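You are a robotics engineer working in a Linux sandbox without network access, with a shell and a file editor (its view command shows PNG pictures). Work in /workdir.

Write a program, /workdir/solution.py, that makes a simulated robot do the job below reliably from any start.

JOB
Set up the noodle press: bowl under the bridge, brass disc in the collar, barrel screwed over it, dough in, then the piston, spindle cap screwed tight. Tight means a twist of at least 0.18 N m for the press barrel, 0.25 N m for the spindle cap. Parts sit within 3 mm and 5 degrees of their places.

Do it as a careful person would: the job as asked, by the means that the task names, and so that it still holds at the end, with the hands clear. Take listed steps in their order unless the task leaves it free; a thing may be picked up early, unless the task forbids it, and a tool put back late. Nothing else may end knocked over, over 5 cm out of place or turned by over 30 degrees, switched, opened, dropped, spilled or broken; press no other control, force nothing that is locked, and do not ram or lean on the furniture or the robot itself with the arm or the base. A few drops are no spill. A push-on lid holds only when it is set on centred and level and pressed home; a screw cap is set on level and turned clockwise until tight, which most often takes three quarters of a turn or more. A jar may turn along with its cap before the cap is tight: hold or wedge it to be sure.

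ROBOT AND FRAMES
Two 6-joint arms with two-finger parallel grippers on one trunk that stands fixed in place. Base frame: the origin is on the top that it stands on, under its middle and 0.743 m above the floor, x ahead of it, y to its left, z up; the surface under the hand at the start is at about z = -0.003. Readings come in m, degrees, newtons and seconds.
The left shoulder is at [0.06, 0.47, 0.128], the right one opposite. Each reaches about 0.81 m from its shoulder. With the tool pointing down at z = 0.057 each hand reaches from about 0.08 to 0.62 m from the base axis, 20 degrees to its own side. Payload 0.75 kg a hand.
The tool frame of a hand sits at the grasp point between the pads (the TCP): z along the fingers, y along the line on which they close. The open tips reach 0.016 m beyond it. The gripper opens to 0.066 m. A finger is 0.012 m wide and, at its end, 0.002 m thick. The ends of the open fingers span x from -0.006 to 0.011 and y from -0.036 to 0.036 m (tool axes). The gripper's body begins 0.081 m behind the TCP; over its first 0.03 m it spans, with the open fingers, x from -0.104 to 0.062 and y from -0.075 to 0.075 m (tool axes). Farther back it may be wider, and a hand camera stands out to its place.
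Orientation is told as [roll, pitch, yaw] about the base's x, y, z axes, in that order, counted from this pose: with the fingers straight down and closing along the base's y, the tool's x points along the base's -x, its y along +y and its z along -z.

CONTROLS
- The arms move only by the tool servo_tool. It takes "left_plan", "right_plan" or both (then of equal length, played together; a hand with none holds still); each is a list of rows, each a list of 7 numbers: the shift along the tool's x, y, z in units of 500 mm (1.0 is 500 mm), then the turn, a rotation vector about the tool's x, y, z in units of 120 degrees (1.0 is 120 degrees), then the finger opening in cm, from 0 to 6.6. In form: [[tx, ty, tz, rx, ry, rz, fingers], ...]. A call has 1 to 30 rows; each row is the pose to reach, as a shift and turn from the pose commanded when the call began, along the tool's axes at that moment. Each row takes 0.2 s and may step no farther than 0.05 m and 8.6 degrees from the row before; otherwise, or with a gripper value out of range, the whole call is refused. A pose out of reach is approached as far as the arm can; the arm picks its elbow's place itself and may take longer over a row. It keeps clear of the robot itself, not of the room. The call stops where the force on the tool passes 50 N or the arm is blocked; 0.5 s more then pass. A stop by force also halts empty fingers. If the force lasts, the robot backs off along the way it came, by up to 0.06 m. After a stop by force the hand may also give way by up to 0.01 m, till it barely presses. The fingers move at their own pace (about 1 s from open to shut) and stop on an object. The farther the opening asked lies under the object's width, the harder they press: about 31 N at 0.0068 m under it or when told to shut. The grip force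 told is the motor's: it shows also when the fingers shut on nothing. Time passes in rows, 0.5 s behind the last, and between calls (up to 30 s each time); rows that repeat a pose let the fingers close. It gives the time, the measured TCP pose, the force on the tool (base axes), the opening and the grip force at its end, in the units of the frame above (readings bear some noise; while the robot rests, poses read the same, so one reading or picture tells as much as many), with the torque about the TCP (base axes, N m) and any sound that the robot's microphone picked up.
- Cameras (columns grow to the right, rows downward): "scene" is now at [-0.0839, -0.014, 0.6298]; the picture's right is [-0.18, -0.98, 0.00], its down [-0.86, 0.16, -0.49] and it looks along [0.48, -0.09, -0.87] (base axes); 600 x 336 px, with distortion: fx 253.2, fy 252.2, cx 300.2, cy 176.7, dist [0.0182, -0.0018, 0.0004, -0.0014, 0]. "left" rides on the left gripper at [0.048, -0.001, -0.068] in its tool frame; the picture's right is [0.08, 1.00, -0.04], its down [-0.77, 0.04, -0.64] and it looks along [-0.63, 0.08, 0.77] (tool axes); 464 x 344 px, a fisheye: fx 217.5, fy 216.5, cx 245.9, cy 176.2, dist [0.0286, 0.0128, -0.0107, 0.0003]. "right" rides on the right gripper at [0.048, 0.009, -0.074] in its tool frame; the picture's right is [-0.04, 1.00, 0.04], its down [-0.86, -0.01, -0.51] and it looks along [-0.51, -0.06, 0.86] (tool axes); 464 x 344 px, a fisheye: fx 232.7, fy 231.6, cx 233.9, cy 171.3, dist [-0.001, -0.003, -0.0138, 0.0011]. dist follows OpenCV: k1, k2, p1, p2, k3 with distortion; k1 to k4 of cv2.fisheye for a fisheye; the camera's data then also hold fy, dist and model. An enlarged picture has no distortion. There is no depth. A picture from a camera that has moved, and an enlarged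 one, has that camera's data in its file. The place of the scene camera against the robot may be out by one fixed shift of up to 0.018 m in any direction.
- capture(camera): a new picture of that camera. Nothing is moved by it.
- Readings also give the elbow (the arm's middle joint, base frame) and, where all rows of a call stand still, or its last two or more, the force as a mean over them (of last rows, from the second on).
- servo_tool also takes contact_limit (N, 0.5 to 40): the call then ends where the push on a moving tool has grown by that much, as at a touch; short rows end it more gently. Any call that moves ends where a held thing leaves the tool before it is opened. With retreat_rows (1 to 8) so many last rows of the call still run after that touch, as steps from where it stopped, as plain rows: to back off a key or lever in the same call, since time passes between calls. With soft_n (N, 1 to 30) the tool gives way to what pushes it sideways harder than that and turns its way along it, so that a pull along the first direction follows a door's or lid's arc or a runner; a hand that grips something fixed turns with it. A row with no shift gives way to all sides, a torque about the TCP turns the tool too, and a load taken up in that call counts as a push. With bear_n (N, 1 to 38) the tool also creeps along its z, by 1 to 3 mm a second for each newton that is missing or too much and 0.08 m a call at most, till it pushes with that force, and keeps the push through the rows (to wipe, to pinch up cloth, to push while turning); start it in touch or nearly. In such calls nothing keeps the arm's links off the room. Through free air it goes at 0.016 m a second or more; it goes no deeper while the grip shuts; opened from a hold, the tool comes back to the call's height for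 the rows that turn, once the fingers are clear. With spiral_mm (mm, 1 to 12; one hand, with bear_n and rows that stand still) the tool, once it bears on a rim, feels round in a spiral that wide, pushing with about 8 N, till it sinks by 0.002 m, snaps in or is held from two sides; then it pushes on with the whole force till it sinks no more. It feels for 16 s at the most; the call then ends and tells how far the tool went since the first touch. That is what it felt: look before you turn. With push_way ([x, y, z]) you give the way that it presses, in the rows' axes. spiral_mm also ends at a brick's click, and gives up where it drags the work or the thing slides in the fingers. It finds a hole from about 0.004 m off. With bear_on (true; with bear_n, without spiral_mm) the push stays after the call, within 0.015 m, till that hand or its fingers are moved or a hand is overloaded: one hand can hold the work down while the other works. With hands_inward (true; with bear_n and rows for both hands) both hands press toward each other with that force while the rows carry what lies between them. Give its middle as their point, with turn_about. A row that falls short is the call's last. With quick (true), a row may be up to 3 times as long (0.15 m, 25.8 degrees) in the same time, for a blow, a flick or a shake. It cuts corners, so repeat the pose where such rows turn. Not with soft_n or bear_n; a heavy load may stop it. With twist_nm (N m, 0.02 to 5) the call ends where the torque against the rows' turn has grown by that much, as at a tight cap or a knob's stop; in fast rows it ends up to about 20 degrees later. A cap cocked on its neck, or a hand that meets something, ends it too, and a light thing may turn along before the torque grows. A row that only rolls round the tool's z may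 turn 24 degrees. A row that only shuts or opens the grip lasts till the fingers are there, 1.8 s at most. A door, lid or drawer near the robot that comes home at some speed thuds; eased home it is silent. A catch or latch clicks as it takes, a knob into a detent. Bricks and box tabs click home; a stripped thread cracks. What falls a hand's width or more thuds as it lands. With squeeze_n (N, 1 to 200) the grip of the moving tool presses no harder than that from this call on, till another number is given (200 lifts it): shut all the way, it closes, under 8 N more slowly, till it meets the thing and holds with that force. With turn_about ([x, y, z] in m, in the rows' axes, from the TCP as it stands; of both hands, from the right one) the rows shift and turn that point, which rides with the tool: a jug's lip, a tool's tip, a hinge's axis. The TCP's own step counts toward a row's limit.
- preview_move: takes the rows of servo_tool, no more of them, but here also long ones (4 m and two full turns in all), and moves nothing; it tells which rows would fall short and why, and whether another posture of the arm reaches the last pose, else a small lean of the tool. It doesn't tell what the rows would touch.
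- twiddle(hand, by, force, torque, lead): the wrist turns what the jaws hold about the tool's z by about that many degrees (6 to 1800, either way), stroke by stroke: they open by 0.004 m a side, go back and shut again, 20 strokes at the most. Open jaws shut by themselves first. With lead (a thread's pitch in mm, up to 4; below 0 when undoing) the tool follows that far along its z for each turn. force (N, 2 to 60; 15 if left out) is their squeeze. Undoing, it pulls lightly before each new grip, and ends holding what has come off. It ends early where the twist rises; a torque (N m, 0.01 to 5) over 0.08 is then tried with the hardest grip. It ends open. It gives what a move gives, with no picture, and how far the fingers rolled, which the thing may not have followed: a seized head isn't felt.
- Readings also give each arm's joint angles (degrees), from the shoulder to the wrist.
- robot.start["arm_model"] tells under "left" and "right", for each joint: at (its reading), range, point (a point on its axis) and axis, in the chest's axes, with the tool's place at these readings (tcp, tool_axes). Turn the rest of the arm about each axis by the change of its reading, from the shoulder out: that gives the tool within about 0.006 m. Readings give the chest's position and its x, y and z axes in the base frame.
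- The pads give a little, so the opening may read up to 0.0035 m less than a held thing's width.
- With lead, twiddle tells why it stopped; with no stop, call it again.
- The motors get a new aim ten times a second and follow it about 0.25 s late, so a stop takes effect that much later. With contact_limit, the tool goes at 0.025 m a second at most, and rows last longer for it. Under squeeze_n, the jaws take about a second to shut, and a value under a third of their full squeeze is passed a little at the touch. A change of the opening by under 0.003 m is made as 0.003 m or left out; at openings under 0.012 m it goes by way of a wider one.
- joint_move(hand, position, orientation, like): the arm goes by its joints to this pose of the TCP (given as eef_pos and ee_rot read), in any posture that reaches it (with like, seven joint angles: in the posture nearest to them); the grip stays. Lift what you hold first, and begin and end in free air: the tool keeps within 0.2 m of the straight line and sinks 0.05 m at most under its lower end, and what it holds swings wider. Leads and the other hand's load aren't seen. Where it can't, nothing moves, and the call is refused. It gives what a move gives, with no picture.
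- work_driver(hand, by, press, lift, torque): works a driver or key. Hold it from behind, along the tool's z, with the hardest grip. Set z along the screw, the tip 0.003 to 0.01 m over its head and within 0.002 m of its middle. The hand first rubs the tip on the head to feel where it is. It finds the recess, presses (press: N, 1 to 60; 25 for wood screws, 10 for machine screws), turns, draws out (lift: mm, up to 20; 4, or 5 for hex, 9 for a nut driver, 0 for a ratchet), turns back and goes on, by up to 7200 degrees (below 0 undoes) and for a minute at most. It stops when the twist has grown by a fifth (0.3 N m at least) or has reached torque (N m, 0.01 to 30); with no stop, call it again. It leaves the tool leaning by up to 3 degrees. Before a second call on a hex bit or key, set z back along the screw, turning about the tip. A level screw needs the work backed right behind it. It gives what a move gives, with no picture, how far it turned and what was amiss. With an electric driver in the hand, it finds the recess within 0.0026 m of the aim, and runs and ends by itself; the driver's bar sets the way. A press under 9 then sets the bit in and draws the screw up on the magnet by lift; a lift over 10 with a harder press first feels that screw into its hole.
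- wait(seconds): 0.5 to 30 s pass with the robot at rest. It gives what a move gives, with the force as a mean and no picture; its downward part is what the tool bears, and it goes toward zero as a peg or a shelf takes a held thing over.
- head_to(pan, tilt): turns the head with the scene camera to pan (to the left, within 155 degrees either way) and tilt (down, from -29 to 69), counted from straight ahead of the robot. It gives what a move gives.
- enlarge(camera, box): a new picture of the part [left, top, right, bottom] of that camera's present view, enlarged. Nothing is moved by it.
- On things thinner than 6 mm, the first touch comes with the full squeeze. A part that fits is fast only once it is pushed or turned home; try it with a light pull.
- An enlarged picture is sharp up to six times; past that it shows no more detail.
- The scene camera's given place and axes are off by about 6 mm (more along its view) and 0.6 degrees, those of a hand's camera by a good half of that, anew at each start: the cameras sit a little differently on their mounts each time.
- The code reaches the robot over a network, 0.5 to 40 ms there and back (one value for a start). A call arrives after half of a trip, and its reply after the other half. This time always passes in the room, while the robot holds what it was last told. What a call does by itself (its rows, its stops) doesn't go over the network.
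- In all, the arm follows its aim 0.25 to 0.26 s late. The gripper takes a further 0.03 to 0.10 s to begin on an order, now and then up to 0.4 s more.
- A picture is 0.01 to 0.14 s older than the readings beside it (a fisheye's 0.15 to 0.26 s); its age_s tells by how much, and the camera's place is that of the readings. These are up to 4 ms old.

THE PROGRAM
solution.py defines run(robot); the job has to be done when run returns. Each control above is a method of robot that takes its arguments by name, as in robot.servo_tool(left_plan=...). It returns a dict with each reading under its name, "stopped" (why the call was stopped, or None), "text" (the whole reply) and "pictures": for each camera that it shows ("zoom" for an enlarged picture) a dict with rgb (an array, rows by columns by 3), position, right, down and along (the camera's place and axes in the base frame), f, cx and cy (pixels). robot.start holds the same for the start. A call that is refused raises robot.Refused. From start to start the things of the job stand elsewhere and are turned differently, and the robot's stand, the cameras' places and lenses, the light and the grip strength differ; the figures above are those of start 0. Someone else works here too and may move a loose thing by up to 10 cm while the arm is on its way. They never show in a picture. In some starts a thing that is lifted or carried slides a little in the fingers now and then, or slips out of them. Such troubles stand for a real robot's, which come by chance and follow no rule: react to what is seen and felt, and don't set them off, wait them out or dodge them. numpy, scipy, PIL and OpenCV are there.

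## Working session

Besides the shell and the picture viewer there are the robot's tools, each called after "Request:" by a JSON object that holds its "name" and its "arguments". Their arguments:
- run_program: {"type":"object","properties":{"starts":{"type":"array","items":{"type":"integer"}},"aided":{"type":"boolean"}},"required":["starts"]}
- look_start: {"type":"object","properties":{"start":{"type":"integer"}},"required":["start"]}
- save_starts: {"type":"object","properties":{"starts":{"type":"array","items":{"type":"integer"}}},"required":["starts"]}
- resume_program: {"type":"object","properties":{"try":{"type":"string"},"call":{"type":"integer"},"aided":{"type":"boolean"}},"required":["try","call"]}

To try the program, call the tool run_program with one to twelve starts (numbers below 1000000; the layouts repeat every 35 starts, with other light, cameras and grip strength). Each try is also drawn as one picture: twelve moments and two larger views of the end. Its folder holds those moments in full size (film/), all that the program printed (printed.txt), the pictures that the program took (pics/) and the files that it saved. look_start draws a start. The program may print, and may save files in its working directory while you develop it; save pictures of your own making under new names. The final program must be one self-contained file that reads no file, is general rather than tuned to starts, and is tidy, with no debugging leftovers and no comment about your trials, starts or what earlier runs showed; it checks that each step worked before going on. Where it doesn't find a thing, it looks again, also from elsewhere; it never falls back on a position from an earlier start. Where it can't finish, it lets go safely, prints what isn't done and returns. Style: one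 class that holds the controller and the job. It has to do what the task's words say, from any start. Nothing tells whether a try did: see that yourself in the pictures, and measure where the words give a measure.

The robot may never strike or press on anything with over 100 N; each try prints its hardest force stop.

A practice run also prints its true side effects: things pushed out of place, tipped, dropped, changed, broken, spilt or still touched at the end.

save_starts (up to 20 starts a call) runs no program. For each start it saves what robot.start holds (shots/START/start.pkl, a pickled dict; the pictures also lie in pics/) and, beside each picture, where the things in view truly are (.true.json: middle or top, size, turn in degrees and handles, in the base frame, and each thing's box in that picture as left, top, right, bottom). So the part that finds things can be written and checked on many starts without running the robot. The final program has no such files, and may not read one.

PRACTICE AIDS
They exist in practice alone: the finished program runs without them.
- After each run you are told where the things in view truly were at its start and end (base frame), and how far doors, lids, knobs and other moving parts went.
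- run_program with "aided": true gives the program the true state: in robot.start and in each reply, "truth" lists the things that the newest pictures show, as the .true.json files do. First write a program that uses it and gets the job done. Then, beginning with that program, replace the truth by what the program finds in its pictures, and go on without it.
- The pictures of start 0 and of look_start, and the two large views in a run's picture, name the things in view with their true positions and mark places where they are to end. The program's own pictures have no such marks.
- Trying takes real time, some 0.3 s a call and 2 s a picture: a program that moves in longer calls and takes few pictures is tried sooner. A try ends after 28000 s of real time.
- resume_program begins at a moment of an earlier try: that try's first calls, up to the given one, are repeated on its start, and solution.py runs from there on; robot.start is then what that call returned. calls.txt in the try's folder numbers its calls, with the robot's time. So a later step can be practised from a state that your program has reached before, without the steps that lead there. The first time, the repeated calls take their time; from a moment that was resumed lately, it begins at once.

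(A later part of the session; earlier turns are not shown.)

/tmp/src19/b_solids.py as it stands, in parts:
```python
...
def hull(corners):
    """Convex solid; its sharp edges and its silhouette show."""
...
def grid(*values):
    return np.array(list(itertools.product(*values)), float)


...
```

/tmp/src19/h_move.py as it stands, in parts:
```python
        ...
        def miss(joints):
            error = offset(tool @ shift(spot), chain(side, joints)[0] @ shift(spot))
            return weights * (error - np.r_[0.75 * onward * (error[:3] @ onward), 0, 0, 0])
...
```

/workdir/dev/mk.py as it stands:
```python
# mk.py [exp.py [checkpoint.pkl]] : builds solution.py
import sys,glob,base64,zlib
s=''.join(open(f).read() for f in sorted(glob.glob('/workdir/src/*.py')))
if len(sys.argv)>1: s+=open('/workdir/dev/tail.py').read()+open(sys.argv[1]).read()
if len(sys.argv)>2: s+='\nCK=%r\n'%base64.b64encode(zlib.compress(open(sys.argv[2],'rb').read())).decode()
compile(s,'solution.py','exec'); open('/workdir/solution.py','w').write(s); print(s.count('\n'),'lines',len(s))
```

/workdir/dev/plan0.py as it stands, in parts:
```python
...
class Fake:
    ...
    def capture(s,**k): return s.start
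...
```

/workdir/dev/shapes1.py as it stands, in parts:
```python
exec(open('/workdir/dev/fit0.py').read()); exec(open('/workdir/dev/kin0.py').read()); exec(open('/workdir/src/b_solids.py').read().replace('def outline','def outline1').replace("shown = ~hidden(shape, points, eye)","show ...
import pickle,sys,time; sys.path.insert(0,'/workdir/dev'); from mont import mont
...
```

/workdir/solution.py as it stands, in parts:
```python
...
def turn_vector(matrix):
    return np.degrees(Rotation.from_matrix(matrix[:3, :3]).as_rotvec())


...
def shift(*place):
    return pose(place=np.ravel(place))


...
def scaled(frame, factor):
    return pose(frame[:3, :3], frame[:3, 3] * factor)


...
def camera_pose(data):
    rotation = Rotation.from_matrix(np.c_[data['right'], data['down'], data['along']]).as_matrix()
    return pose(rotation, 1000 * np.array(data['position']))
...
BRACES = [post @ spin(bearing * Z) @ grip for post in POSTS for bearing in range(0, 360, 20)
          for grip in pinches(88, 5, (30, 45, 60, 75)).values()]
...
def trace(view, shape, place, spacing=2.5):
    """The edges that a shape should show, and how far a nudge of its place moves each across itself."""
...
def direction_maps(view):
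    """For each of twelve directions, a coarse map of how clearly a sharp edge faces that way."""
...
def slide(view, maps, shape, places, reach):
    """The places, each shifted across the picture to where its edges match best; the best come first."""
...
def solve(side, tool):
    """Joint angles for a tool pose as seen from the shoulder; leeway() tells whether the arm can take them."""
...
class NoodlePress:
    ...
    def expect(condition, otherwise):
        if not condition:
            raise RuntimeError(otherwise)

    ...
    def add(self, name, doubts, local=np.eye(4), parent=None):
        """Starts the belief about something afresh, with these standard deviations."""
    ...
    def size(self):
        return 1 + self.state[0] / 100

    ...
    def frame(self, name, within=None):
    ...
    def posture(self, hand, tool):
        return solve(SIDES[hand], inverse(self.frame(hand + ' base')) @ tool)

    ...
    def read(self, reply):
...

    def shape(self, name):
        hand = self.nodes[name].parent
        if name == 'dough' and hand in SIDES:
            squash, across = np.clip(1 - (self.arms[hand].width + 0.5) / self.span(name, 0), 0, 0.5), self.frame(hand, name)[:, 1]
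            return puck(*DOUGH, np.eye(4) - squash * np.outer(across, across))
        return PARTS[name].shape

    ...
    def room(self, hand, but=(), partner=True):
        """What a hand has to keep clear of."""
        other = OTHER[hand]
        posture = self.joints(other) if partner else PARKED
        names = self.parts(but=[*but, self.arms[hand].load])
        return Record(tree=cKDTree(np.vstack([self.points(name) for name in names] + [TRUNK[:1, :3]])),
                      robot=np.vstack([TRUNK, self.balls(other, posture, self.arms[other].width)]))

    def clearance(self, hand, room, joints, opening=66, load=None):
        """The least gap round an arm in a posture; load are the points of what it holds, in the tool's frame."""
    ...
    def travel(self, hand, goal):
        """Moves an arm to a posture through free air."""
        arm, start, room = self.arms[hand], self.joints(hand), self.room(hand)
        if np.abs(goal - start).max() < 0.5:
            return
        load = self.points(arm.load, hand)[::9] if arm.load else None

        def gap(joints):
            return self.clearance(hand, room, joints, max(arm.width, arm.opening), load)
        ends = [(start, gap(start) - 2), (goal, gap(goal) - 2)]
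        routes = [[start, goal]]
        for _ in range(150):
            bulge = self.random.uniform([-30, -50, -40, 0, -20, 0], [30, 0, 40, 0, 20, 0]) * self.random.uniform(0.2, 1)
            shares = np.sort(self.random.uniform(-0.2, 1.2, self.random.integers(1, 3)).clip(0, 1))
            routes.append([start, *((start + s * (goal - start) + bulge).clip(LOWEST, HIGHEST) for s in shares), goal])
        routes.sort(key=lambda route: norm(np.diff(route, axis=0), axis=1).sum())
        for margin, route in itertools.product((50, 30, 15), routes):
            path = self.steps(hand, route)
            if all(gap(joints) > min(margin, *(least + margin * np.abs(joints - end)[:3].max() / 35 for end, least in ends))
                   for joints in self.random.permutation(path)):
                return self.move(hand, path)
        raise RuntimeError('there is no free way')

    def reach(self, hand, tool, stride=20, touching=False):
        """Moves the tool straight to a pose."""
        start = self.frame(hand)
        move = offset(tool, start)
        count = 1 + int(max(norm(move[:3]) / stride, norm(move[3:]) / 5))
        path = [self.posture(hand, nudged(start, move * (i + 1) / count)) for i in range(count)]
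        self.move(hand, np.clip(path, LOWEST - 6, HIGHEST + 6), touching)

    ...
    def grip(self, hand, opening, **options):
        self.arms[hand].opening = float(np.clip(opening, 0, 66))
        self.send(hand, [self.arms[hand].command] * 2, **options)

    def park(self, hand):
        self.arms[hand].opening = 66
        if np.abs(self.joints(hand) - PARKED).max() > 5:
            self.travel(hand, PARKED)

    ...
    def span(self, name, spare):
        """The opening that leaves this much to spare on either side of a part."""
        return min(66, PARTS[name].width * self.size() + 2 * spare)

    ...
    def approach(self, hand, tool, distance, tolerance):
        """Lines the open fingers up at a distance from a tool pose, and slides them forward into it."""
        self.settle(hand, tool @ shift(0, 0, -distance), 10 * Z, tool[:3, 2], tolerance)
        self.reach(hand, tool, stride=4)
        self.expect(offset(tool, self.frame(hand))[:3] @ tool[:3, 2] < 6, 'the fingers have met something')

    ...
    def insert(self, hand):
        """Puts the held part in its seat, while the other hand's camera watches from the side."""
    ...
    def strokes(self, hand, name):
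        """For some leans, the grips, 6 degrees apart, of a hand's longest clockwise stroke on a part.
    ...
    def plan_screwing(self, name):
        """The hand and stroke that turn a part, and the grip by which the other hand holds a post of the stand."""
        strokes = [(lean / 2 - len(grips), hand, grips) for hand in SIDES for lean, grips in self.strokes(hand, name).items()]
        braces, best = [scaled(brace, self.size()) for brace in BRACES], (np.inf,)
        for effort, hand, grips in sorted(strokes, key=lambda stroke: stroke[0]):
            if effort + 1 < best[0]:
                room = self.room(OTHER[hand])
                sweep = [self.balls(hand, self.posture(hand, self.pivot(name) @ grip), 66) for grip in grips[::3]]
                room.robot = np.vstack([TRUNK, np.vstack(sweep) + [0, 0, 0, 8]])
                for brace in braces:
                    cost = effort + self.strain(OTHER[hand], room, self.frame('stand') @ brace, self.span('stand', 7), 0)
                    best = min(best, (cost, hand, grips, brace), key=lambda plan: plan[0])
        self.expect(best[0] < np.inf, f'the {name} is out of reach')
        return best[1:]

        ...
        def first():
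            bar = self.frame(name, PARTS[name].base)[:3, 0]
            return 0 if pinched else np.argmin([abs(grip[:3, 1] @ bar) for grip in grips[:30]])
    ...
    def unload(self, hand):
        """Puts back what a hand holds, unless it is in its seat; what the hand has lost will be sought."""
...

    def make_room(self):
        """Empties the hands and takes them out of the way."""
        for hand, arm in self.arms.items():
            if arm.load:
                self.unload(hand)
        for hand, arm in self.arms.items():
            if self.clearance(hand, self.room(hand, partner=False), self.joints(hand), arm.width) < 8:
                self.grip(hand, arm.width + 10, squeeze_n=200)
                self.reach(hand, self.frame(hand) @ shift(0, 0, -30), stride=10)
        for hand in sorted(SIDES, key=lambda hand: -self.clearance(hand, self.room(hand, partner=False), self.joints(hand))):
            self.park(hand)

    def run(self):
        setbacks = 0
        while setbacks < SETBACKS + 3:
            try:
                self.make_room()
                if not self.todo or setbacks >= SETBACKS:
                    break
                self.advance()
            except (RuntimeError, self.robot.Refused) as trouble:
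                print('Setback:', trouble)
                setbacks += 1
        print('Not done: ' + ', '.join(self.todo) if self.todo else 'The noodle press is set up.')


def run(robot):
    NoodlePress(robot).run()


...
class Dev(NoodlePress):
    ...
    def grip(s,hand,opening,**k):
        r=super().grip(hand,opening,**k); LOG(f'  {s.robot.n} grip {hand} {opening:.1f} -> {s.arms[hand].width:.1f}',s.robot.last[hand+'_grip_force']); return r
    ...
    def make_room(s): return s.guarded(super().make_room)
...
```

```bash
cd /workdir && awk 'length>120 {print FILENAME":"FNR": "$0}' src/*.py; python3 -m pyflakes --version; python3 -m pycodestyle --version
```

```text
src/d_vision.py:98:             steps = np.linalg.solve(normal + stiffness, ((weights * distances).sum(2) @ slopes - tie)[..., None])[..., 0]
src/d_vision.py:115:     starts = slide(view, direction_maps(view), shape, places, 3 * np.sqrt(np.trace(across @ wide[:3, :3] @ across.T)))[:3]
src/e_arm.py:17:                    grid([60], (-470, 470), [128], [62]), grid((0, 60, 120), (-530, -470, -410, 410, 470, 530), [40], [55])])
src/e_arm.py:77:     tip = np.vstack([grid((-1.73, 8.11), (0.1, 1.88), [16]), grid((-9.27, 20.12), (0.1, 13.79), [-30])]) + opening / 2 * Y
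src/f_belief.py:35:         self.add('scene camera', [7, 7, 9, 0.5, 0.5, 0.5], camera_pose(robot.capture(camera='scene')['pictures']['scene']))
src/f_belief.py:48:             self.state, self.covariance = np.pad(self.state, (0, len(doubts))), np.pad(self.covariance, (0, len(doubts)))
src/f_belief.py:139:             squash, across = np.clip(1 - (self.arms[hand].width + 0.5) / self.span(name, 0), 0, 0.5), self.frame(hand, name)[:, 1]
src/h_move.py:28:             rows = [np.r_[move[:3, 3] / 500, turn_vector(move) / 120, arm.opening / 10].round(7).tolist() for move in moves]
src/h_move.py:86:             if all(gap(joints) > min(margin, *(least + margin * np.abs(joints - end)[:3].max() / 35 for end, least in ends))
src/h_move.py:116:             self.move(hand, self.steps(hand, [self.joints(hand), aim - run_up]) + list(np.linspace(aim - run_up, aim, 6)))
src/h_move.py:118:             if norm(np.r_[miss[:3] - 0.75 * onward * (miss[:3] @ onward), 0.5 * miss[3:]]) < tolerance * (1 + count / 7):
src/i_job.py:58:         return min(((take.cost + puts[key].cost + (key[1] / 40) ** 2, take) for key, take in takes.items() if key in puts),
src/i_job.py:121:         self.expect(self.clearance(hand, self.room(hand), self.posture(hand, self.frame(name) @ grip), arm.opening) > -4,
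src/j_screw.py:29:         strokes = [(lean / 2 - len(grips), hand, grips) for hand in SIDES for lean, grips in self.strokes(hand, name).items()]
src/j_screw.py:37:                     cost = effort + self.strain(OTHER[hand], room, self.frame('stand') @ brace, self.span('stand', 7), 0)
src/j_screw.py:168:         for hand in sorted(SIDES, key=lambda hand: -self.clearance(hand, self.room(hand, partner=False), self.joints(hand))):
python3.13: No module named pyflakes
python3.13: No module named pycodestyle
```

```bash
cd /workdir && python3 - <<'E'
import sys; sys.path.insert(0,'/workdir/dev'); from ed import *
sub('d','''            steps = np.linalg.solve(normal + stiffness, ((weights * distances).sum(2) @ slopes - tie)[..., None])[..., 0]
''','''            pull = (weights * distances).sum(2) @ slopes - tie
            steps = np.linalg.solve(normal + stiffness, pull[..., None])[..., 0]
''')
sub('d','''    starts = slide(view, direction_maps(view), shape, places, 3 * np.sqrt(np.trace(across @ wide[:3, :3] @ across.T)))[:3]
''','''    reach = 3 * np.sqrt(np.trace(across @ wide[:3, :3] @ across.T))
    starts = slide(view, direction_maps(view), shape, places, reach)[:3]
''')
sub('e','''                   grid([60], (-470, 470), [128], [62]), grid((0, 60, 120), (-530, -470, -410, 410, 470, 530), [40], [55])])
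''','''                   grid([60], (-470, 470), [128], [62]),
                   grid((0, 60, 120), (-530, -470, -410, 410, 470, 530), [40], [55])])
''')
sub('e','''    tip = np.vstack([grid((-1.73, 8.11), (0.1, 1.88), [16]), grid((-9.27, 20.12), (0.1, 13.79), [-30])]) + opening / 2 * Y
    return [hull(tip), hull(tip * [1, -1, 1])]
''','''    tip = np.vstack([grid((-1.73, 8.11), (0.1, 1.88), [16]), grid((-9.27, 20.12), (0.1, 13.79), [-30])])
    return [hull((tip + opening / 2 * Y) * [1, side, 1]) for side in (1, -1)]
''')
sub('f','''        self.add('scene camera', [7, 7, 9, 0.5, 0.5, 0.5], camera_pose(robot.capture(camera='scene')['pictures']['scene']))
''','''        scene = robot.capture(camera='scene')['pictures']['scene']
        self.add('scene camera', [7, 7, 9, 0.5, 0.5, 0.5], camera_pose(scene))
''')
sub('f','''            self.state, self.covariance = np.pad(self.state, (0, len(doubts))), np.pad(self.covariance, (0, len(doubts)))
''','''            self.state = np.pad(self.state, (0, len(doubts)))
            self.covariance = np.pad(self.covariance, (0, len(doubts)))
''')
sub('f','''    def shape(self, name):
''','''    def shape(self, name):
        """The solids of a part; the dough is squashed by a grip."""
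''')
sub('f','''            squash, across = np.clip(1 - (self.arms[hand].width + 0.5) / self.span(name, 0), 0, 0.5), self.frame(hand, name)[:, 1]
''','''            squash = np.clip(1 - (self.arms[hand].width + 0.5) / self.span(name, 0), 0, 0.5)
            across = self.frame(hand, name)[:, 1]
''')
sub('h','''            rows = [np.r_[move[:3, 3] / 500, turn_vector(move) / 120, arm.opening / 10].round(7).tolist() for move in moves]
''','''            rows = [np.r_[move[:3, 3] / 500, turn_vector(move) / 120, arm.opening / 10].round(7).tolist()
                    for move in moves]
''')
sub('h','''        ends = [(start, gap(start) - 2), (goal, gap(goal) - 2)]
''','''
        def wanted(joints, margin):
            return min(margin, *(least + margin * np.abs(joints - end)[:3].max() / 35 for end, least in ends))
        ends = [(start, gap(start) - 2), (goal, gap(goal) - 2)]
''')
sub('h','''            if all(gap(joints) > min(margin, *(least + margin * np.abs(joints - end)[:3].max() / 35 for end, least in ends))
                   for joints in self.random.permutation(path)):
''','''            if all(gap(joints) > wanted(joints, margin) for joints in self.random.permutation(path)):
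''')
sub('h','''            self.move(hand, self.steps(hand, [self.joints(hand), aim - run_up]) + list(np.linspace(aim - run_up, aim, 6)))
''','''            start = aim - run_up
            self.move(hand, self.steps(hand, [self.joints(hand), start]) + list(np.linspace(start, aim, 6)))
''')
sub('h','''            if norm(np.r_[miss[:3] - 0.75 * onward * (miss[:3] @ onward), 0.5 * miss[3:]]) < tolerance * (1 + count / 7):
''','''            aside = miss[:3] - 0.75 * onward * (miss[:3] @ onward)
            if norm(np.r_[aside, 0.5 * miss[3:]]) < tolerance * (1 + count / 7):
''')
sub('i','''        return min(((take.cost + puts[key].cost + (key[1] / 40) ** 2, take) for key, take in takes.items() if key in puts),
                   key=lambda item: item[0], default=(np.inf, None))
''','''        rated = [(take.cost + puts[key].cost + (take.lean / 40) ** 2, take)
                 for key, take in takes.items() if key in puts]
        return min(rated, key=lambda item: item[0], default=(np.inf, None))
''')
sub('i','''        self.expect(self.clearance(hand, self.room(hand), self.posture(hand, self.frame(name) @ grip), arm.opening) > -4,
                    f'there is no room to take the {name} this way')
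''','''        gap = self.clearance(hand, self.room(hand), self.posture(hand, self.frame(name) @ grip), arm.opening)
        self.expect(gap > -4, f'there is no room to take the {name} this way')
''')
sub('j','''        strokes = [(lean / 2 - len(grips), hand, grips) for hand in SIDES for lean, grips in self.strokes(hand, name).items()]
''','''        strokes = [(lean / 2 - len(grips), hand, grips)
                   for hand in SIDES for lean, grips in self.strokes(hand, name).items()]
''')
sub('j','''        braces, best = [scaled(brace, self.size()) for brace in BRACES], (np.inf,)
''','''        braces, opening, best = [scaled(brace, self.size()) for brace in BRACES], self.span('stand', 7), (np.inf,)
''')
sub('j',"self.frame('stand') @ brace, self.span('stand', 7), 0)","self.frame('stand') @ brace, opening, 0)")
cut('j','    def make_room(self','    def run(self','''    def make_room(self):
        """Empties the hands and takes them out of the way, the freer one first."""
        def gap(hand):
            return self.clearance(hand, self.room(hand, partner=False), self.joints(hand), self.arms[hand].width)
        for hand, arm in self.arms.items():
            if arm.load:
                self.unload(hand)
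        for hand, arm in self.arms.items():
            if gap(hand) < 8:
                self.grip(hand, arm.width + 10, squeeze_n=200)
                self.reach(hand, self.frame(hand) @ shift(0, 0, -30), stride=10)
        for hand in sorted(SIDES, key=gap, reverse=True):
            self.park(hand)

''')
sub('i',"'the fingers have met something'","'the hand has met something'")
s=open('/workdir/src/b_solids.py').read(); open('/workdir/src/b_solids.py','w').write('\n\n'+s.lstrip('\n'))
E
python3 dev/mk.py && awk 'length>120 {print FNR": "$0}' solution.py; grep -n -B3 -A1 "^# ------" solution.py | grep -v "^[0-9]*-$" | head -30; sed -n 78,90p solution.py; python3 dev/mk.py dev/full.py
```

```text
1479 lines 78277
15-X, Y, Z = np.eye(3)
18:# ---------------------------------------------------------------- poses
--
81-    return pose(rotation, 1000 * np.array(data['position']))
84:# ---------------------------------------------------------------- solids
--
197-    return np.vstack(points)
200:# ---------------------------------------------------------------- the parts, at their nominal size
--
273-ORDER = ('bowl', 'bridge', 'disc', 'barrel', 'dough', 'piston', 'cap')
276:# ---------------------------------------------------------------- fitting shapes to the edges in a picture
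--
447-    return [place for i, place in enumerate(places) if all(norm(offset(place, other)) > 12 for other in places[:i])]
450:# ---------------------------------------------------------------- the arms
--
534-    return ((along > np.sqrt(np.abs(room))) & (along < lengths) & (room > 0)).any(1)
537:# ---------------------------------------------------------------- the controller and the job

def camera_pose(data):
    rotation = Rotation.from_matrix(np.c_[data['right'], data['down'], data['along']]).as_matrix()
    return pose(rotation, 1000 * np.array(data['position']))


# ---------------------------------------------------------------- solids

def lathe(profile, rings, sides=(), frame=np.eye(4)):
    """Surface of revolution of (radius, height) points.

    rings are the points that show as circles, sides the segments whose silhouettes show.
    """
1580 lines 85742
```

Request:
{"name": "run_program", "arguments": {"starts": [65,67,71,86,83,50,38,41,52,37,70,44], "aided": true}}

```text
start 65: the program ran to its end; ended at 1142 s after 814 calls; force stops 0; side effects: none; picture: runs/032_start65/film.png
truly, at the start (base frame, m): noodle press stand middle [0.2, -0.079, 0.046], turned -159.0 degrees; blue-rimmed bowl middle [0.279, -0.377, 0.023], turned 101.0 degrees; press bridge middle [0.422, -0.179, 0.011], turned 52.0 degrees; brass noodle disc middle [0.508, -0.324, 0.009], turned 142.0 degrees; rice dough roll middle [0.311, 0.093, 0.023], turned 57.0 degrees; green piston middle [0.411, 0.192, 0.013], turned 38.0 degrees; press barrel middle [0.131, 0.149, 0.024], turned -118.0 degrees; spindle cap middle [0.271, 0.288, 0.017], turned -154.0 degrees; blue board middle [0.331, -0.101, -0.003], turned 94.0 degrees; slotted steel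 disc middle [0.419, -0.01, 0.009], turned 94.0 degrees
truly, at the end (base frame, m): noodle press stand middle [0.199, -0.081, 0.046], turned -160.0 degrees; blue-rimmed bowl middle [0.199, -0.081, 0.036], turned 106.0 degrees; press bridge middle [0.197, -0.081, 0.077], turned 19.0 degrees; rice dough roll middle [0.194, -0.079, 0.115], turned 52.0 degrees; green piston middle [0.195, -0.08, 0.148], turned -8.0 degrees; press barrel middle [0.196, -0.081, 0.123], turned -46.0 degrees; spindle cap middle [0.194, -0.081, 0.208], turned -13.0 degrees; red gift box left inner wall middle [0.392, 0.677, -0.006], turned to -0.0 degrees (shut 90.0, open 0.0); red gift box left wall top middle [0.391, 0.709, -0.006], turned to -0.0 degrees (shut 90.0, open 0.0); red gift box left outer wall middle [0.391, 0.741, -0.006], turned to -0.0 degrees (shut 90.0, open 0.0); red gift box left back ear middle [0.314, 0.753, -0.006], turned to 0.0 degrees (shut 90.0, open 0.0); red gift box left lid wing middle [0.236, 0.76, -0.006], turned to 0.0 degrees (shut 90.0, open 0.0); red gift box left front ear middle [0.468, 0.754, -0.006], turned to -0.0 degrees (shut 90.0, open 0.0); blue board middle [0.331, -0.102, -0.003], turned 94.0 degrees
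truly, parts that move: red gift box left inner wall turns from 90 (shut) to 0 (open) degrees: -0 at the start, -0 to -0 on the way, -0 at the end; red gift box left wall top turns from 90 (shut) to 0 (open) degrees: -0 at the start, -0 to -0 on the way, -0 at the end; red gift box left outer wall turns from 90 (shut) to 0 (open) degrees: -0 at the start, -0 to -0 on the way, -0 at the end; red gift box left back ear turns from 90 (shut) to 0 (open) degrees: 0 at the start, 0 to 0 on the way, 0 at the end; red gift box left lid wing turns from 90 (shut) to 0 (open) degrees: 0 at the start, 0 to 0 on the way, 0 at the end; red gift box left front ear turns from 90 (shut) to 0 (open) degrees: -0 at the start, -0 to -0 on the way, -0 at the end
The noodle press is set up.

start 67: the program ran to its end; ended at 1306 s after 902 calls; force stops 0; side effects: none; picture: runs/032_start67/film.png
truly, at the start (base frame, m): noodle press stand middle [0.236, 0.04, 0.048], turned 4.0 degrees; blue-rimmed bowl middle [0.128, -0.167, 0.018], turned -40.0 degrees; press bridge middle [0.398, -0.216, 0.01], turned 173.0 degrees; brass noodle disc middle [0.426, 0.283, 0.008], turned -113.0 degrees; rice dough roll middle [0.339, 0.261, 0.023], turned -81.0 degrees; green piston middle [0.391, -0.033, 0.013], turned -84.0 degrees; press barrel middle [0.252, 0.371, 0.024], turned 167.0 degrees; spindle cap middle [0.329, 0.184, 0.021], turned -119.0 degrees; blue board middle [0.316, 0.009, -0.004], turned 91.0 degrees; slotted steel disc middle [0.408, 0.093, 0.008], turned 91.0 degrees
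truly, at the end (base frame, m): noodle press stand middle [0.236, 0.04, 0.048], turned 4.0 degrees; blue-rimmed bowl middle [0.236, 0.042, 0.037], turned -34.0 degrees; press bridge middle [0.237, 0.04, 0.08], turned -177.0 degrees; brass noodle disc middle [0.238, 0.04, 0.09], turned -141.0 degrees; rice dough roll middle [0.238, 0.042, 0.12], turned -121.0 degrees; green piston middle [0.238, 0.041, 0.153], turned -79.0 degrees; press barrel middle [0.237, 0.04, 0.128], turned -19.0 degrees; spindle cap middle [0.237, 0.04, 0.216], turned -43.0 degrees; red gift box left inner wall middle [0.395, 0.761, -0.007], turned to -0.0 degrees (shut 90.0, open 0.0); slotted steel disc middle [0.408, 0.093, 0.008], turned 91.0 degrees; red gift box left wall top middle [0.394, 0.792, -0.007], turned to -0.0 degrees (shut 90.0, open 0.0)
truly, parts that move: red gift box left inner wall turns from 90 (shut) to 0 (open) degrees: -0 at the start, -0 to -0 on the way, -0 at the end; red gift box left wall top turns from 90 (shut) to 0 (open) degrees: -0 at the start, -0 to -0 on the way, -0 at the end; red gift box left back ear turns from 90 (shut) to 0 (open) degrees: 0 at the start, 0 to 0 on the way, 0 at the end; red gift box left outer wall turns from 90 (shut) to 0 (open) degrees: -0 at the start, -0 to -0 on the way, -0 at the end; red gift box left lid wing turns from 90 (shut) to 0 (open) degrees: 0 at the start, 0 to 0 on the way, 0 at the end
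Setback: there is no way to take the bridge
Setback: there is no way to take the bridge
The noodle press is set up.

start 71: the program ran to its end; ended at 1065 s after 767 calls; force stops 0; side effects: none; picture: runs/032_start71/film.png
truly, at the start (base frame, m): noodle press stand middle [0.252, 0.051, 0.05], turned 90.0 degrees; blue-rimmed bowl middle [0.144, -0.114, 0.027], turned -72.0 degrees; press bridge middle [0.382, -0.127, 0.015], turned -159.0 degrees; brass noodle disc middle [0.474, 0.186, 0.013], turned -21.0 degrees; rice dough roll middle [0.453, 0.009, 0.027], turned 37.0 degrees; green piston middle [0.155, 0.186, 0.017], turned 126.0 degrees; press barrel middle [0.29, 0.455, 0.023], turned -94.0 degrees; spindle cap middle [0.145, 0.312, 0.02], turned -92.0 degrees; blue board middle [0.304, 0.063, 0.001], turned 84.0 degrees; slotted steel disc middle [0.412, 0.135, 0.013], turned 84.0 degrees
truly, at the end (base frame, m): noodle press stand middle [0.252, 0.052, 0.05], turned 89.0 degrees; blue-rimmed bowl middle [0.253, 0.053, 0.04], turned -73.0 degrees; press bridge middle [0.252, 0.052, 0.08], turned -91.0 degrees; brass noodle disc middle [0.251, 0.052, 0.09], turned -52.0 degrees; rice dough roll middle [0.253, 0.052, 0.118], turned 19.0 degrees; press barrel middle [0.252, 0.052, 0.125], turned -44.0 degrees; spindle cap middle [0.252, 0.052, 0.208], turned -35.0 degrees; slotted steel disc middle [0.412, 0.135, 0.013], turned 84.0 degrees; red gift box left inner wall middle [0.431, 0.779, -0.002], turned to -0.0 degrees (shut 90.0, open 0.0)
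truly, parts that move: red gift box left inner wall turns from 90 (shut) to 0 (open) degrees: -0 at the start, -0 to -0 on the way, -0 at the end; red gift box left wall top turns from 90 (shut) to 0 (open) degrees: -0 at the start, -0 to -0 on the way, -0 at the end; red gift box left back ear turns from 90 (shut) to 0 (open) degrees: 0 at the start, 0 to 0 on the way, 0 at the end; red gift box left lid wing turns from 90 (shut) to 0 (open) degrees: 0 at the start, 0 to 0 on the way, 0 at the end; red gift box left outer wall turns from 90 (shut) to 0 (open) degrees: -0 at the start, -0 to -0 on the way, -0 at the end
The noodle press is set up.

start 86: the program ran to its end; ended at 1204 s after 921 calls; force stops 0; side effects: none; picture: runs/032_start86/film.png
truly, at the start (base frame, m): noodle press stand middle [0.196, -0.033, 0.045], turned 11.0 degrees; blue-rimmed bowl middle [0.162, -0.268, 0.022], turned 56.0 degrees; press bridge middle [0.377, -0.114, 0.009], turned -119.0 degrees; brass noodle disc middle [0.296, -0.225, 0.008], turned -163.0 degrees; rice dough roll middle [0.448, 0.012, 0.022], turned 41.0 degrees; green piston middle [0.348, 0.221, 0.012], turned 162.0 degrees; press barrel middle [0.1, 0.092, 0.023], turned 109.0 degrees; spindle cap middle [0.155, 0.329, 0.015], turned 58.0 degrees; slotted steel disc middle [0.379, 0.07, 0.008], turned 94.0 degrees; blue board middle [0.292, -0.02, -0.004], turned 94.0 degrees
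truly, at the end (base frame, m): noodle press stand middle [0.196, -0.033, 0.045], turned 11.0 degrees; blue-rimmed bowl middle [0.196, -0.033, 0.035], turned 51.0 degrees; press bridge middle [0.196, -0.034, 0.075], turned -169.0 degrees; brass noodle disc middle [0.197, -0.034, 0.085], turned -120.0 degrees; rice dough roll middle [0.199, -0.033, 0.112], turned 5.0 degrees; green piston middle [0.196, -0.034, 0.144], turned 145.0 degrees; press barrel middle [0.196, -0.034, 0.12], turned -22.0 degrees; spindle cap middle [0.196, -0.034, 0.202], turned -63.0 degrees; red gift box left inner wall middle [0.326, 0.695, -0.007], turned to -0.0 degrees (shut 90.0, open 0.0); red gift box left wall top middle [0.325, 0.727, -0.007], turned to -0.0 degrees (shut 90.0, open 0.0); red gift box left outer wall middle [0.323, 0.76, -0.007], turned to -0.0 degrees (shut 90.0, open 0.0); red gift box left back ear middle [0.245, 0.768, -0.007], turned to 0.0 degrees (shut 90.0, open 0.0); red gift box left front ear middle [0.399, 0.776, -0.007], turned to -0.0 degrees (shut 90.0, open 0.0); slotted steel disc middle [0.379, 0.07, 0.008], turned 94.0 degrees
truly, parts that move: red gift box left inner wall turns from 90 (shut) to 0 (open) degrees: -0 at the start, -0 to -0 on the way, -0 at the end; red gift box left wall top turns from 90 (shut) to 0 (open) degrees: -0 at the start, -0 to -0 on the way, -0 at the end; red gift box left outer wall turns from 90 (shut) to 0 (open) degrees: -0 at the start, -0 to -0 on the way, -0 at the end; red gift box left back ear turns from 90 (shut) to 0 (open) degrees: 0 at the start, 0 to 0 on the way, 0 at the end; red gift box left front ear turns from 90 (shut) to 0 (open) degrees: -0 at the start, -0 to -0 on the way, -0 at the end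; red gift box left lid wing turns from 90 (shut) to 0 (open) degrees: 0 at the start, 0 to 0 on the way, 0 at the end
Setback: the bowl is not where it was
Setback: stopped in row 5 (right hand): the held thing left the tool; the commanded pose is now the measured one
The noodle press is set up.

start 83: the program ran to its end; ended at 1161 s after 793 calls; force stops 0; side effects: none; picture: runs/032_start83/film.png
truly, at the start (base frame, m): noodle press stand middle [0.271, 0.019, 0.049], turned 53.0 degrees; blue-rimmed bowl middle [0.264, -0.263, 0.027], turned -4.0 degrees; press bridge middle [0.414, -0.227, 0.014], turned -65.0 degrees; brass noodle disc middle [0.154, -0.223, 0.013], turned -74.0 degrees; rice dough roll middle [0.437, 0.344, 0.015], turned -7.0 degrees; green piston middle [0.452, 0.157, 0.017], turned 5.0 degrees; press barrel middle [0.328, 0.346, 0.021], turned 83.0 degrees; spindle cap middle [0.278, 0.16, 0.03], turned 8.0 degrees; blue board middle [0.314, -0.038, 0.001], turned 83.0 degrees; slotted steel disc middle [0.419, 0.031, 0.013], turned 83.0 degrees
truly, at the end (base frame, m): noodle press stand middle [0.271, 0.019, 0.049], turned 53.0 degrees; blue-rimmed bowl middle [0.273, 0.02, 0.039], turned 20.0 degrees; press bridge middle [0.271, 0.019, 0.079], turned -128.0 degrees; brass noodle disc middle [0.271, 0.018, 0.089], turned -36.0 degrees; rice dough roll middle [0.273, 0.02, 0.116], turned -81.0 degrees; green piston middle [0.271, 0.019, 0.147], turned -19.0 degrees; press barrel middle [0.271, 0.019, 0.123], turned 5.0 degrees; spindle cap middle [0.271, 0.019, 0.205], turned -46.0 degrees; red gift box left inner wall middle [0.467, 0.707, -0.002], turned to -0.0 degrees (shut 90.0,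 open 0.0); red gift box left wall top middle [0.47, 0.739, -0.002], turned to -0.0 degrees (shut 90.0, open 0.0); red gift box left back ear middle [0.399, 0.792, -0.002], turned to 0.0 degrees (shut 90.0, open 0.0); red gift box left outer wall middle [0.474, 0.772, -0.002], turned to -0.0 degrees (shut 90.0, open 0.0); red gift box left lid wing middle [0.322, 0.809, -0.002], turned to 0.0 degrees (shut 90.0, open 0.0)
truly, parts that move: red gift box left inner wall turns from 90 (shut) to 0 (open) degrees: -0 at the start, -0 to -0 on the way, -0 at the end; red gift box left wall top turns from 90 (shut) to 0 (open) degrees: -0 at the start, -0 to -0 on the way, -0 at the end; red gift box left back ear turns from 90 (shut) to 0 (open) degrees: 0 at the start, 0 to 0 on the way, 0 at the end; red gift box left outer wall turns from 90 (shut) to 0 (open) degrees: -0 at the start, -0 to -0 on the way, -0 at the end; red gift box left lid wing turns from 90 (shut) to 0 (open) degrees: 0 at the start, 0 to 0 on the way, 0 at the end; red gift box left front ear turns from 90 (shut) to 0 (open) degrees: -0 at the start, -0 to -0 on the way, -0 at the end
The noodle press is set up.

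start 50: the program ran to its end; ended at 1199 s after 824 calls; force stops 0; side effects: none; picture: runs/032_start50/film.png
truly, at the start (base frame, m): noodle press stand middle [0.447, -0.208, 0.053], turned 113.0 degrees; blue-rimmed bowl middle [0.185, -0.208, 0.028], turned -135.0 degrees; press bridge middle [0.396, 0.002, 0.015], turned 89.0 degrees; brass noodle disc middle [0.459, 0.019, 0.013], turned -83.0 degrees; rice dough roll middle [0.092, 0.183, 0.019], turned 135.0 degrees; green piston middle [0.445, 0.297, 0.014], turned 33.0 degrees; press barrel middle [0.32, 0.212, 0.033], turned -130.0 degrees; spindle cap middle [0.331, 0.413, 0.018], turned 85.0 degrees; slotted steel disc middle [0.382, 0.124, 0.013], turned 99.0 degrees; blue board middle [0.303, 0.029, 0.001], turned 99.0 degrees
truly, at the end (base frame, m): noodle press stand middle [0.447, -0.21, 0.053], turned 112.0 degrees; blue-rimmed bowl middle [0.448, -0.209, 0.042], turned -158.0 degrees; press bridge middle [0.447, -0.209, 0.084], turned 112.0 degrees; brass noodle disc middle [0.448, -0.21, 0.094], turned -104.0 degrees; green piston middle [0.447, -0.21, 0.157], turned -71.0 degrees; press barrel middle [0.447, -0.209, 0.132], turned -84.0 degrees; spindle cap middle [0.447, -0.209, 0.219], turned -107.0 degrees; slotted steel disc middle [0.382, 0.124, 0.013], turned 98.0 degrees
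truly, parts that move: red gift box left inner wall turns from 90 (shut) to 0 (open) degrees: -0 at the start, -0 to -0 on the way, -0 at the end
The noodle press is set up.

start 38: the program ran to its end; ended at 1031 s after 718 calls; force stops 0; side effects: none; picture: runs/032_start38/film.png
truly, at the start (base frame, m): noodle press stand middle [0.219, -0.016, 0.053], turned -10.0 degrees; blue-rimmed bowl middle [0.242, -0.18, 0.03], turned 63.0 degrees; press bridge middle [0.458, -0.165, 0.017], turned 110.0 degrees; brass noodle disc middle [0.491, 0.184, 0.016], turned 107.0 degrees; rice dough roll middle [0.385, 0.179, 0.03], turned -36.0 degrees; green piston middle [0.484, 0.317, 0.02], turned 151.0 degrees; press barrel middle [0.388, -0.065, 0.035], turned 109.0 degrees; spindle cap middle [0.229, 0.319, 0.024], turned 170.0 degrees; slotted steel disc middle [0.447, 0.086, 0.016], turned 91.0 degrees; blue board middle [0.355, 0.002, 0.004], turned 91.0 degrees
truly, at the end (base frame, m): noodle press stand middle [0.218, -0.017, 0.053], turned -11.0 degrees; blue-rimmed bowl middle [0.22, -0.016, 0.043], turned 98.0 degrees; press bridge middle [0.217, -0.017, 0.084], turned 169.0 degrees; brass noodle disc middle [0.218, -0.017, 0.094], turned 83.0 degrees; rice dough roll middle [0.216, -0.018, 0.123], turned -62.0 degrees; press barrel middle [0.216, -0.017, 0.131], turned 170.0 degrees; spindle cap middle [0.214, -0.017, 0.217], turned 2.0 degrees; red gift box left inner wall middle [0.378, 0.79, 0.001], turned to -0.0 degrees (shut 90.0, open 0.0)
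truly, parts that move: red gift box left inner wall turns from 90 (shut) to 0 (open) degrees: -0 at the start, -0 to -0 on the way, -0 at the end
The noodle press is set up.

start 41: the program ran to its end; ended at 989 s after 682 calls; force stops 0; side effects: none; picture: runs/032_start41/film.png
truly, at the start (base frame, m): noodle press stand middle [0.254, 0.194, 0.051], turned -2.0 degrees; blue-rimmed bowl middle [0.253, -0.062, 0.027], turned -152.0 degrees; press bridge middle [0.421, -0.187, 0.014], turned 105.0 degrees; brass noodle disc middle [0.18, -0.164, 0.013], turned 119.0 degrees; rice dough roll middle [0.419, 0.154, 0.027], turned -145.0 degrees; green piston middle [0.498, 0.233, 0.017], turned 128.0 degrees; press barrel middle [0.274, 0.387, 0.023], turned -115.0 degrees; spindle cap middle [0.454, 0.338, 0.021], turned -176.0 degrees; slotted steel disc middle [0.437, 0.054, 0.013], turned 88.0 degrees
truly, at the end (base frame, m): noodle press stand middle [0.254, 0.195, 0.051], turned -2.0 degrees; blue-rimmed bowl middle [0.255, 0.193, 0.04], turned -168.0 degrees; press bridge middle [0.254, 0.195, 0.082], turned 177.0 degrees; brass noodle disc middle [0.254, 0.195, 0.093], turned 146.0 degrees; rice dough roll middle [0.253, 0.195, 0.122], turned -164.0 degrees; green piston middle [0.253, 0.195, 0.155], turned 96.0 degrees; press barrel middle [0.254, 0.195, 0.13], turned 128.0 degrees; spindle cap middle [0.252, 0.195, 0.217], turned 143.0 degrees; red gift box left lid wing middle [0.346, 0.735, -0.003], turned to 0.0 degrees (shut 90.0, open 0.0); red gift box left back ear middle [0.419, 0.764, -0.003], turned to 0.0 degrees (shut 90.0, open 0.0); red gift box left inner wall middle [0.523, 0.731, -0.003], turned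 to -0.0 degrees (shut 90.0, open 0.0); red gift box tuck flap middle [0.238, 0.784, -0.003], turned to -0.0 degrees (shut 90.0, open 0.0); red gift box left wall top middle [0.508, 0.759, -0.003], turned to -0.0 degrees (shut 90.0, open 0.0)
truly, parts that move: red gift box left lid wing turns from 90 (shut) to 0 (open) degrees: 0 at the start, 0 to 0 on the way, 0 at the end; red gift box left back ear turns from 90 (shut) to 0 (open) degrees: 0 at the start, 0 to 0 on the way, 0 at the end; red gift box left inner wall turns from 90 (shut) to 0 (open) degrees: -0 at the start, -0 to -0 on the way, -0 at the end; red gift box tuck flap turns from 90 (shut) to 0 (open) degrees: -0 at the start, -0 to -0 on the way, -0 at the end; red gift box left wall top turns from 90 (shut) to 0 (open) degrees: -0 at the start, -0 to -0 on the way, -0 at the end; red gift box lid turns from 90 (shut) to 0 (open) degrees: -0 at the start, -0 to -0 on the way, -0 at the end; red gift box left outer wall turns from 90 (shut) to 0 (open) degrees: -0 at the start, -0 to -0 on the way, -0 at the end
The noodle press is set up.

start 52: the program ran to its end; ended at 1021 s after 728 calls; force stops 0; side effects: none; picture: runs/032_start52/film.png
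truly, at the start (base frame, m): noodle press stand middle [0.2, 0.032, 0.054], turned -159.0 degrees; blue-rimmed bowl middle [0.228, -0.185, 0.03], turned 144.0 degrees; press bridge middle [0.366, -0.245, 0.016], turned -99.0 degrees; brass noodle disc middle [0.426, -0.05, 0.015], turned 122.0 degrees; rice dough roll middle [0.443, 0.374, 0.019], turned 129.0 degrees; green piston middle [0.436, 0.282, 0.019], turned -123.0 degrees; press barrel middle [0.345, 0.215, 0.034], turned 17.0 degrees; spindle cap middle [0.267, 0.296, 0.027], turned 150.0 degrees; blue board middle [0.315, 0.028, 0.002], turned 79.0 degrees; slotted steel disc middle [0.423, 0.087, 0.015], turned 79.0 degrees
truly, at the end (base frame, m): noodle press stand middle [0.2, 0.033, 0.054], turned -159.0 degrees; blue-rimmed bowl middle [0.2, 0.034, 0.044], turned -151.0 degrees; press bridge middle [0.201, 0.033, 0.086], turned -160.0 degrees; brass noodle disc middle [0.202, 0.034, 0.096], turned 158.0 degrees; rice dough roll middle [0.203, 0.034, 0.126], turned 78.0 degrees; green piston middle [0.201, 0.032, 0.16], turned -167.0 degrees; press barrel middle [0.201, 0.033, 0.134], turned -27.0 degrees; spindle cap middle [0.201, 0.033, 0.222], turned 66.0 degrees; red gift box left inner wall middle [0.433, 0.748, -0.001], turned to -0.0 degrees (shut 90.0, open 0.0); slotted steel disc middle [0.424, 0.087, 0.015], turned 79.0 degrees; red gift box left wall top middle [0.434, 0.78, -0.001], turned to -0.0 degrees (shut 90.0, open 0.0)
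truly, parts that move: red gift box left inner wall turns from 90 (shut) to 0 (open) degrees: -0 at the start, -0 to -0 on the way, -0 at the end; red gift box left wall top turns from 90 (shut) to 0 (open) degrees: -0 at the start, -0 to -0 on the way, -0 at the end; red gift box left outer wall turns from 90 (shut) to 0 (open) degrees: -0 at the start, -0 to -0 on the way, -0 at the end
The noodle press is set up.

start 37: the program ran to its end; ended at 1086 s after 755 calls; force stops 0; side effects: none; picture: runs/032_start37/film.png
truly, at the start (base frame, m): noodle press stand middle [0.359, -0.098, 0.048], turned 177.0 degrees; blue-rimmed bowl middle [0.229, -0.357, 0.025], turned -51.0 degrees; press bridge middle [0.15, -0.147, 0.01], turned 110.0 degrees; brass noodle disc middle [0.491, 0.198, 0.011], turned -119.0 degrees; rice dough roll middle [0.485, 0.053, 0.024], turned -120.0 degrees; green piston middle [0.365, 0.087, 0.015], turned -86.0 degrees; press barrel middle [0.312, 0.033, 0.029], turned 35.0 degrees; spindle cap middle [0.368, 0.309, 0.014], turned -84.0 degrees; slotted steel disc middle [0.427, 0.035, 0.011], turned 92.0 degrees; blue board middle [0.332, -0.047, -0.001], turned 92.0 degrees
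truly, at the end (base frame, m): noodle press stand middle [0.36, -0.099, 0.048], turned 178.0 degrees; blue-rimmed bowl middle [0.361, -0.098, 0.038], turned -41.0 degrees; press bridge middle [0.36, -0.099, 0.077], turned -3.0 degrees; brass noodle disc middle [0.36, -0.099, 0.087], turned -169.0 degrees; rice dough roll middle [0.359, -0.099, 0.115], turned -113.0 degrees; green piston middle [0.359, -0.1, 0.147], turned -100.0 degrees; press barrel middle [0.36, -0.099, 0.122], turned 38.0 degrees; spindle cap middle [0.36, -0.099, 0.205], turned -2.0 degrees; red gift box left inner wall middle [0.343, 0.755, -0.005], turned to -0.0 degrees (shut 90.0, open 0.0); red gift box left wall top middle [0.341, 0.787, -0.005], turned to -0.0 degrees (shut 90.0, open 0.0)
truly, parts that move: red gift box left inner wall turns from 90 (shut) to 0 (open) degrees: -0 at the start, -0 to -0 on the way, -0 at the end; red gift box left wall top turns from 90 (shut) to 0 (open) degrees: -0 at the start, -0 to -0 on the way, -0 at the end
Setback: stopped in row 6 (right hand): the held thing left the tool; the commanded pose is now the measured one
The noodle press is set up.

start 70: the program ran to its end; ended at 1200 s after 850 calls; force stops 0; side effects: none; picture: runs/032_start70/film.png
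truly, at the start (base frame, m): noodle press stand middle [0.188, -0.08, 0.051], turned 43.0 degrees; blue-rimmed bowl middle [0.157, -0.283, 0.028], turned 125.0 degrees; press bridge middle [0.39, -0.171, 0.015], turned 63.0 degrees; brass noodle disc middle [0.457, 0.087, 0.014], turned -85.0 degrees; rice dough roll middle [0.359, 0.248, 0.027], turned 150.0 degrees; green piston middle [0.505, 0.23, 0.018], turned 15.0 degrees; press barrel middle [0.245, 0.125, 0.032], turned 83.0 degrees; spindle cap middle [0.273, 0.315, 0.017], turned -88.0 degrees; blue board middle [0.308, -0.058, 0.002], turned 80.0 degrees; slotted steel disc middle [0.419, 0.003, 0.014], turned 80.0 degrees
truly, at the end (base frame, m): noodle press stand middle [0.188, -0.081, 0.051], turned 42.0 degrees; blue-rimmed bowl middle [0.19, -0.079, 0.041], turned 154.0 degrees; press bridge middle [0.188, -0.081, 0.08], turned 42.0 degrees; brass noodle disc middle [0.188, -0.082, 0.09], turned -73.0 degrees; rice dough roll middle [0.188, -0.083, 0.118], turned 73.0 degrees; green piston middle [0.188, -0.081, 0.149], turned -56.0 degrees; press barrel middle [0.187, -0.081, 0.125], turned 90.0 degrees; spindle cap middle [0.187, -0.081, 0.207], turned -75.0 degrees; red gift box left inner wall middle [0.394, 0.631, -0.002], turned to -0.0 degrees (shut 90.0, open 0.0); red gift box left wall top middle [0.395, 0.663, -0.002], turned to -0.0 degrees (shut 90.0, open 0.0); red gift box left outer wall middle [0.396, 0.695, -0.002], turned to -0.0 degrees (shut 90.0, open 0.0); red gift box left back ear middle [0.32, 0.71, -0.002], turned to 0.0 degrees (shut 90.0, open 0.0); red gift box left lid wing middle [0.242, 0.721, -0.002], turned to 0.0 degrees (shut 90.0, open 0.0); red gift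 box left front ear middle [0.474, 0.704, -0.002], turned to -0.0 degrees (shut 90.0, open 0.0); red gift box back wall middle [0.322, 0.812, -0.002], turned to -0.0 degrees (shut 90.0, open 0.0); red gift box middle [0.401, 0.808, -0.002], turned 88.0 degrees
truly, parts that move: red gift box left inner wall turns from 90 (shut) to 0 (open) degrees: -0 at the start, -0 to -0 on the way, -0 at the end; red gift box left wall top turns from 90 (shut) to 0 (open) degrees: -0 at the start, -0 to -0 on the way, -0 at the end; red gift box left outer wall turns from 90 (shut) to 0 (open) degrees: -0 at the start, -0 to -0 on the way, -0 at the end; red gift box left back ear turns from 90 (shut) to 0 (open) degrees: 0 at the start, 0 to 0 on the way, 0 at the end; red gift box left lid wing turns from 90 (shut) to 0 (open) degrees: 0 at the start, 0 to 0 on the way, 0 at the end; red gift box left front ear turns from 90 (shut) to 0 (open) degrees: -0 at the start, -0 to -0 on the way, -0 at the end; red gift box back wall turns from 90 (shut) to 0 (open) degrees: -0 at the start, -0 to -0 on the way, -0 at the end
Setback: the disc is not where it was
Setback: stopped in row 7 (left hand): the held thing left the tool; the commanded pose is now the measured one
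Setback: stopped in row 7 (right hand): the held thing left the tool; the commanded pose is now the measured one
Setback: stopped in row 1 (right hand): the held thing left the tool; the commanded pose is now the measured one
The noodle press is set up.

start 44: the program ran to its end; ended at 1192 s after 841 calls; force stops 0; side effects: none; picture: runs/032_start44/film.png
truly, at the start (base frame, m): noodle press stand middle [0.154, 0.053, 0.046], turned -86.0 degrees; blue-rimmed bowl middle [0.214, -0.22, 0.025], turned -171.0 degrees; press bridge middle [0.441, -0.109, 0.012], turned 172.0 degrees; brass noodle disc middle [0.526, 0.309, 0.01], turned 151.0 degrees; rice dough roll middle [0.36, 0.182, 0.025], turned 108.0 degrees; green piston middle [0.472, 0.221, 0.015], turned 161.0 degrees; press barrel middle [0.331, -0.018, 0.03], turned -102.0 degrees; spindle cap middle [0.292, 0.367, 0.018], turned 32.0 degrees; slotted steel disc middle [0.437, 0.097, 0.01], turned 82.0 degrees; blue board middle [0.333, 0.031, -0.002], turned 82.0 degrees
truly, at the end (base frame, m): noodle press stand middle [0.152, 0.052, 0.046], turned -89.0 degrees; blue-rimmed bowl middle [0.151, 0.052, 0.035], turned -50.0 degrees; press bridge middle [0.148, 0.051, 0.077], turned -89.0 degrees; brass noodle disc middle [0.146, 0.051, 0.087], turned 81.0 degrees; rice dough roll middle [0.142, 0.052, 0.115], turned 66.0 degrees; green piston middle [0.14, 0.052, 0.148], turned 116.0 degrees; press barrel middle [0.144, 0.051, 0.124], turned 134.0 degrees; spindle cap middle [0.135, 0.052, 0.209], turned -171.0 degrees; red gift box left inner wall middle [0.482, 0.757, -0.005], turned to -0.0 degrees (shut 90.0, open 0.0); slotted steel disc middle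 [0.437, 0.097, 0.01], turned 82.0 degrees
truly, parts that move: red gift box left inner wall turns from 90 (shut) to 0 (open) degrees: -0 at the start, -0 to -0 on the way, -0 at the end; red gift box left wall top turns from 90 (shut) to 0 (open) degrees: -0 at the start, -0 to -0 on the way, -0 at the end
Setback: stopped in row 2 (left hand): the held thing left the tool; the commanded pose is now the measured one
Setback: stopped in row 1 (left hand): the held thing left the tool; the commanded pose is now the measured one
The noodle press is set up.
```

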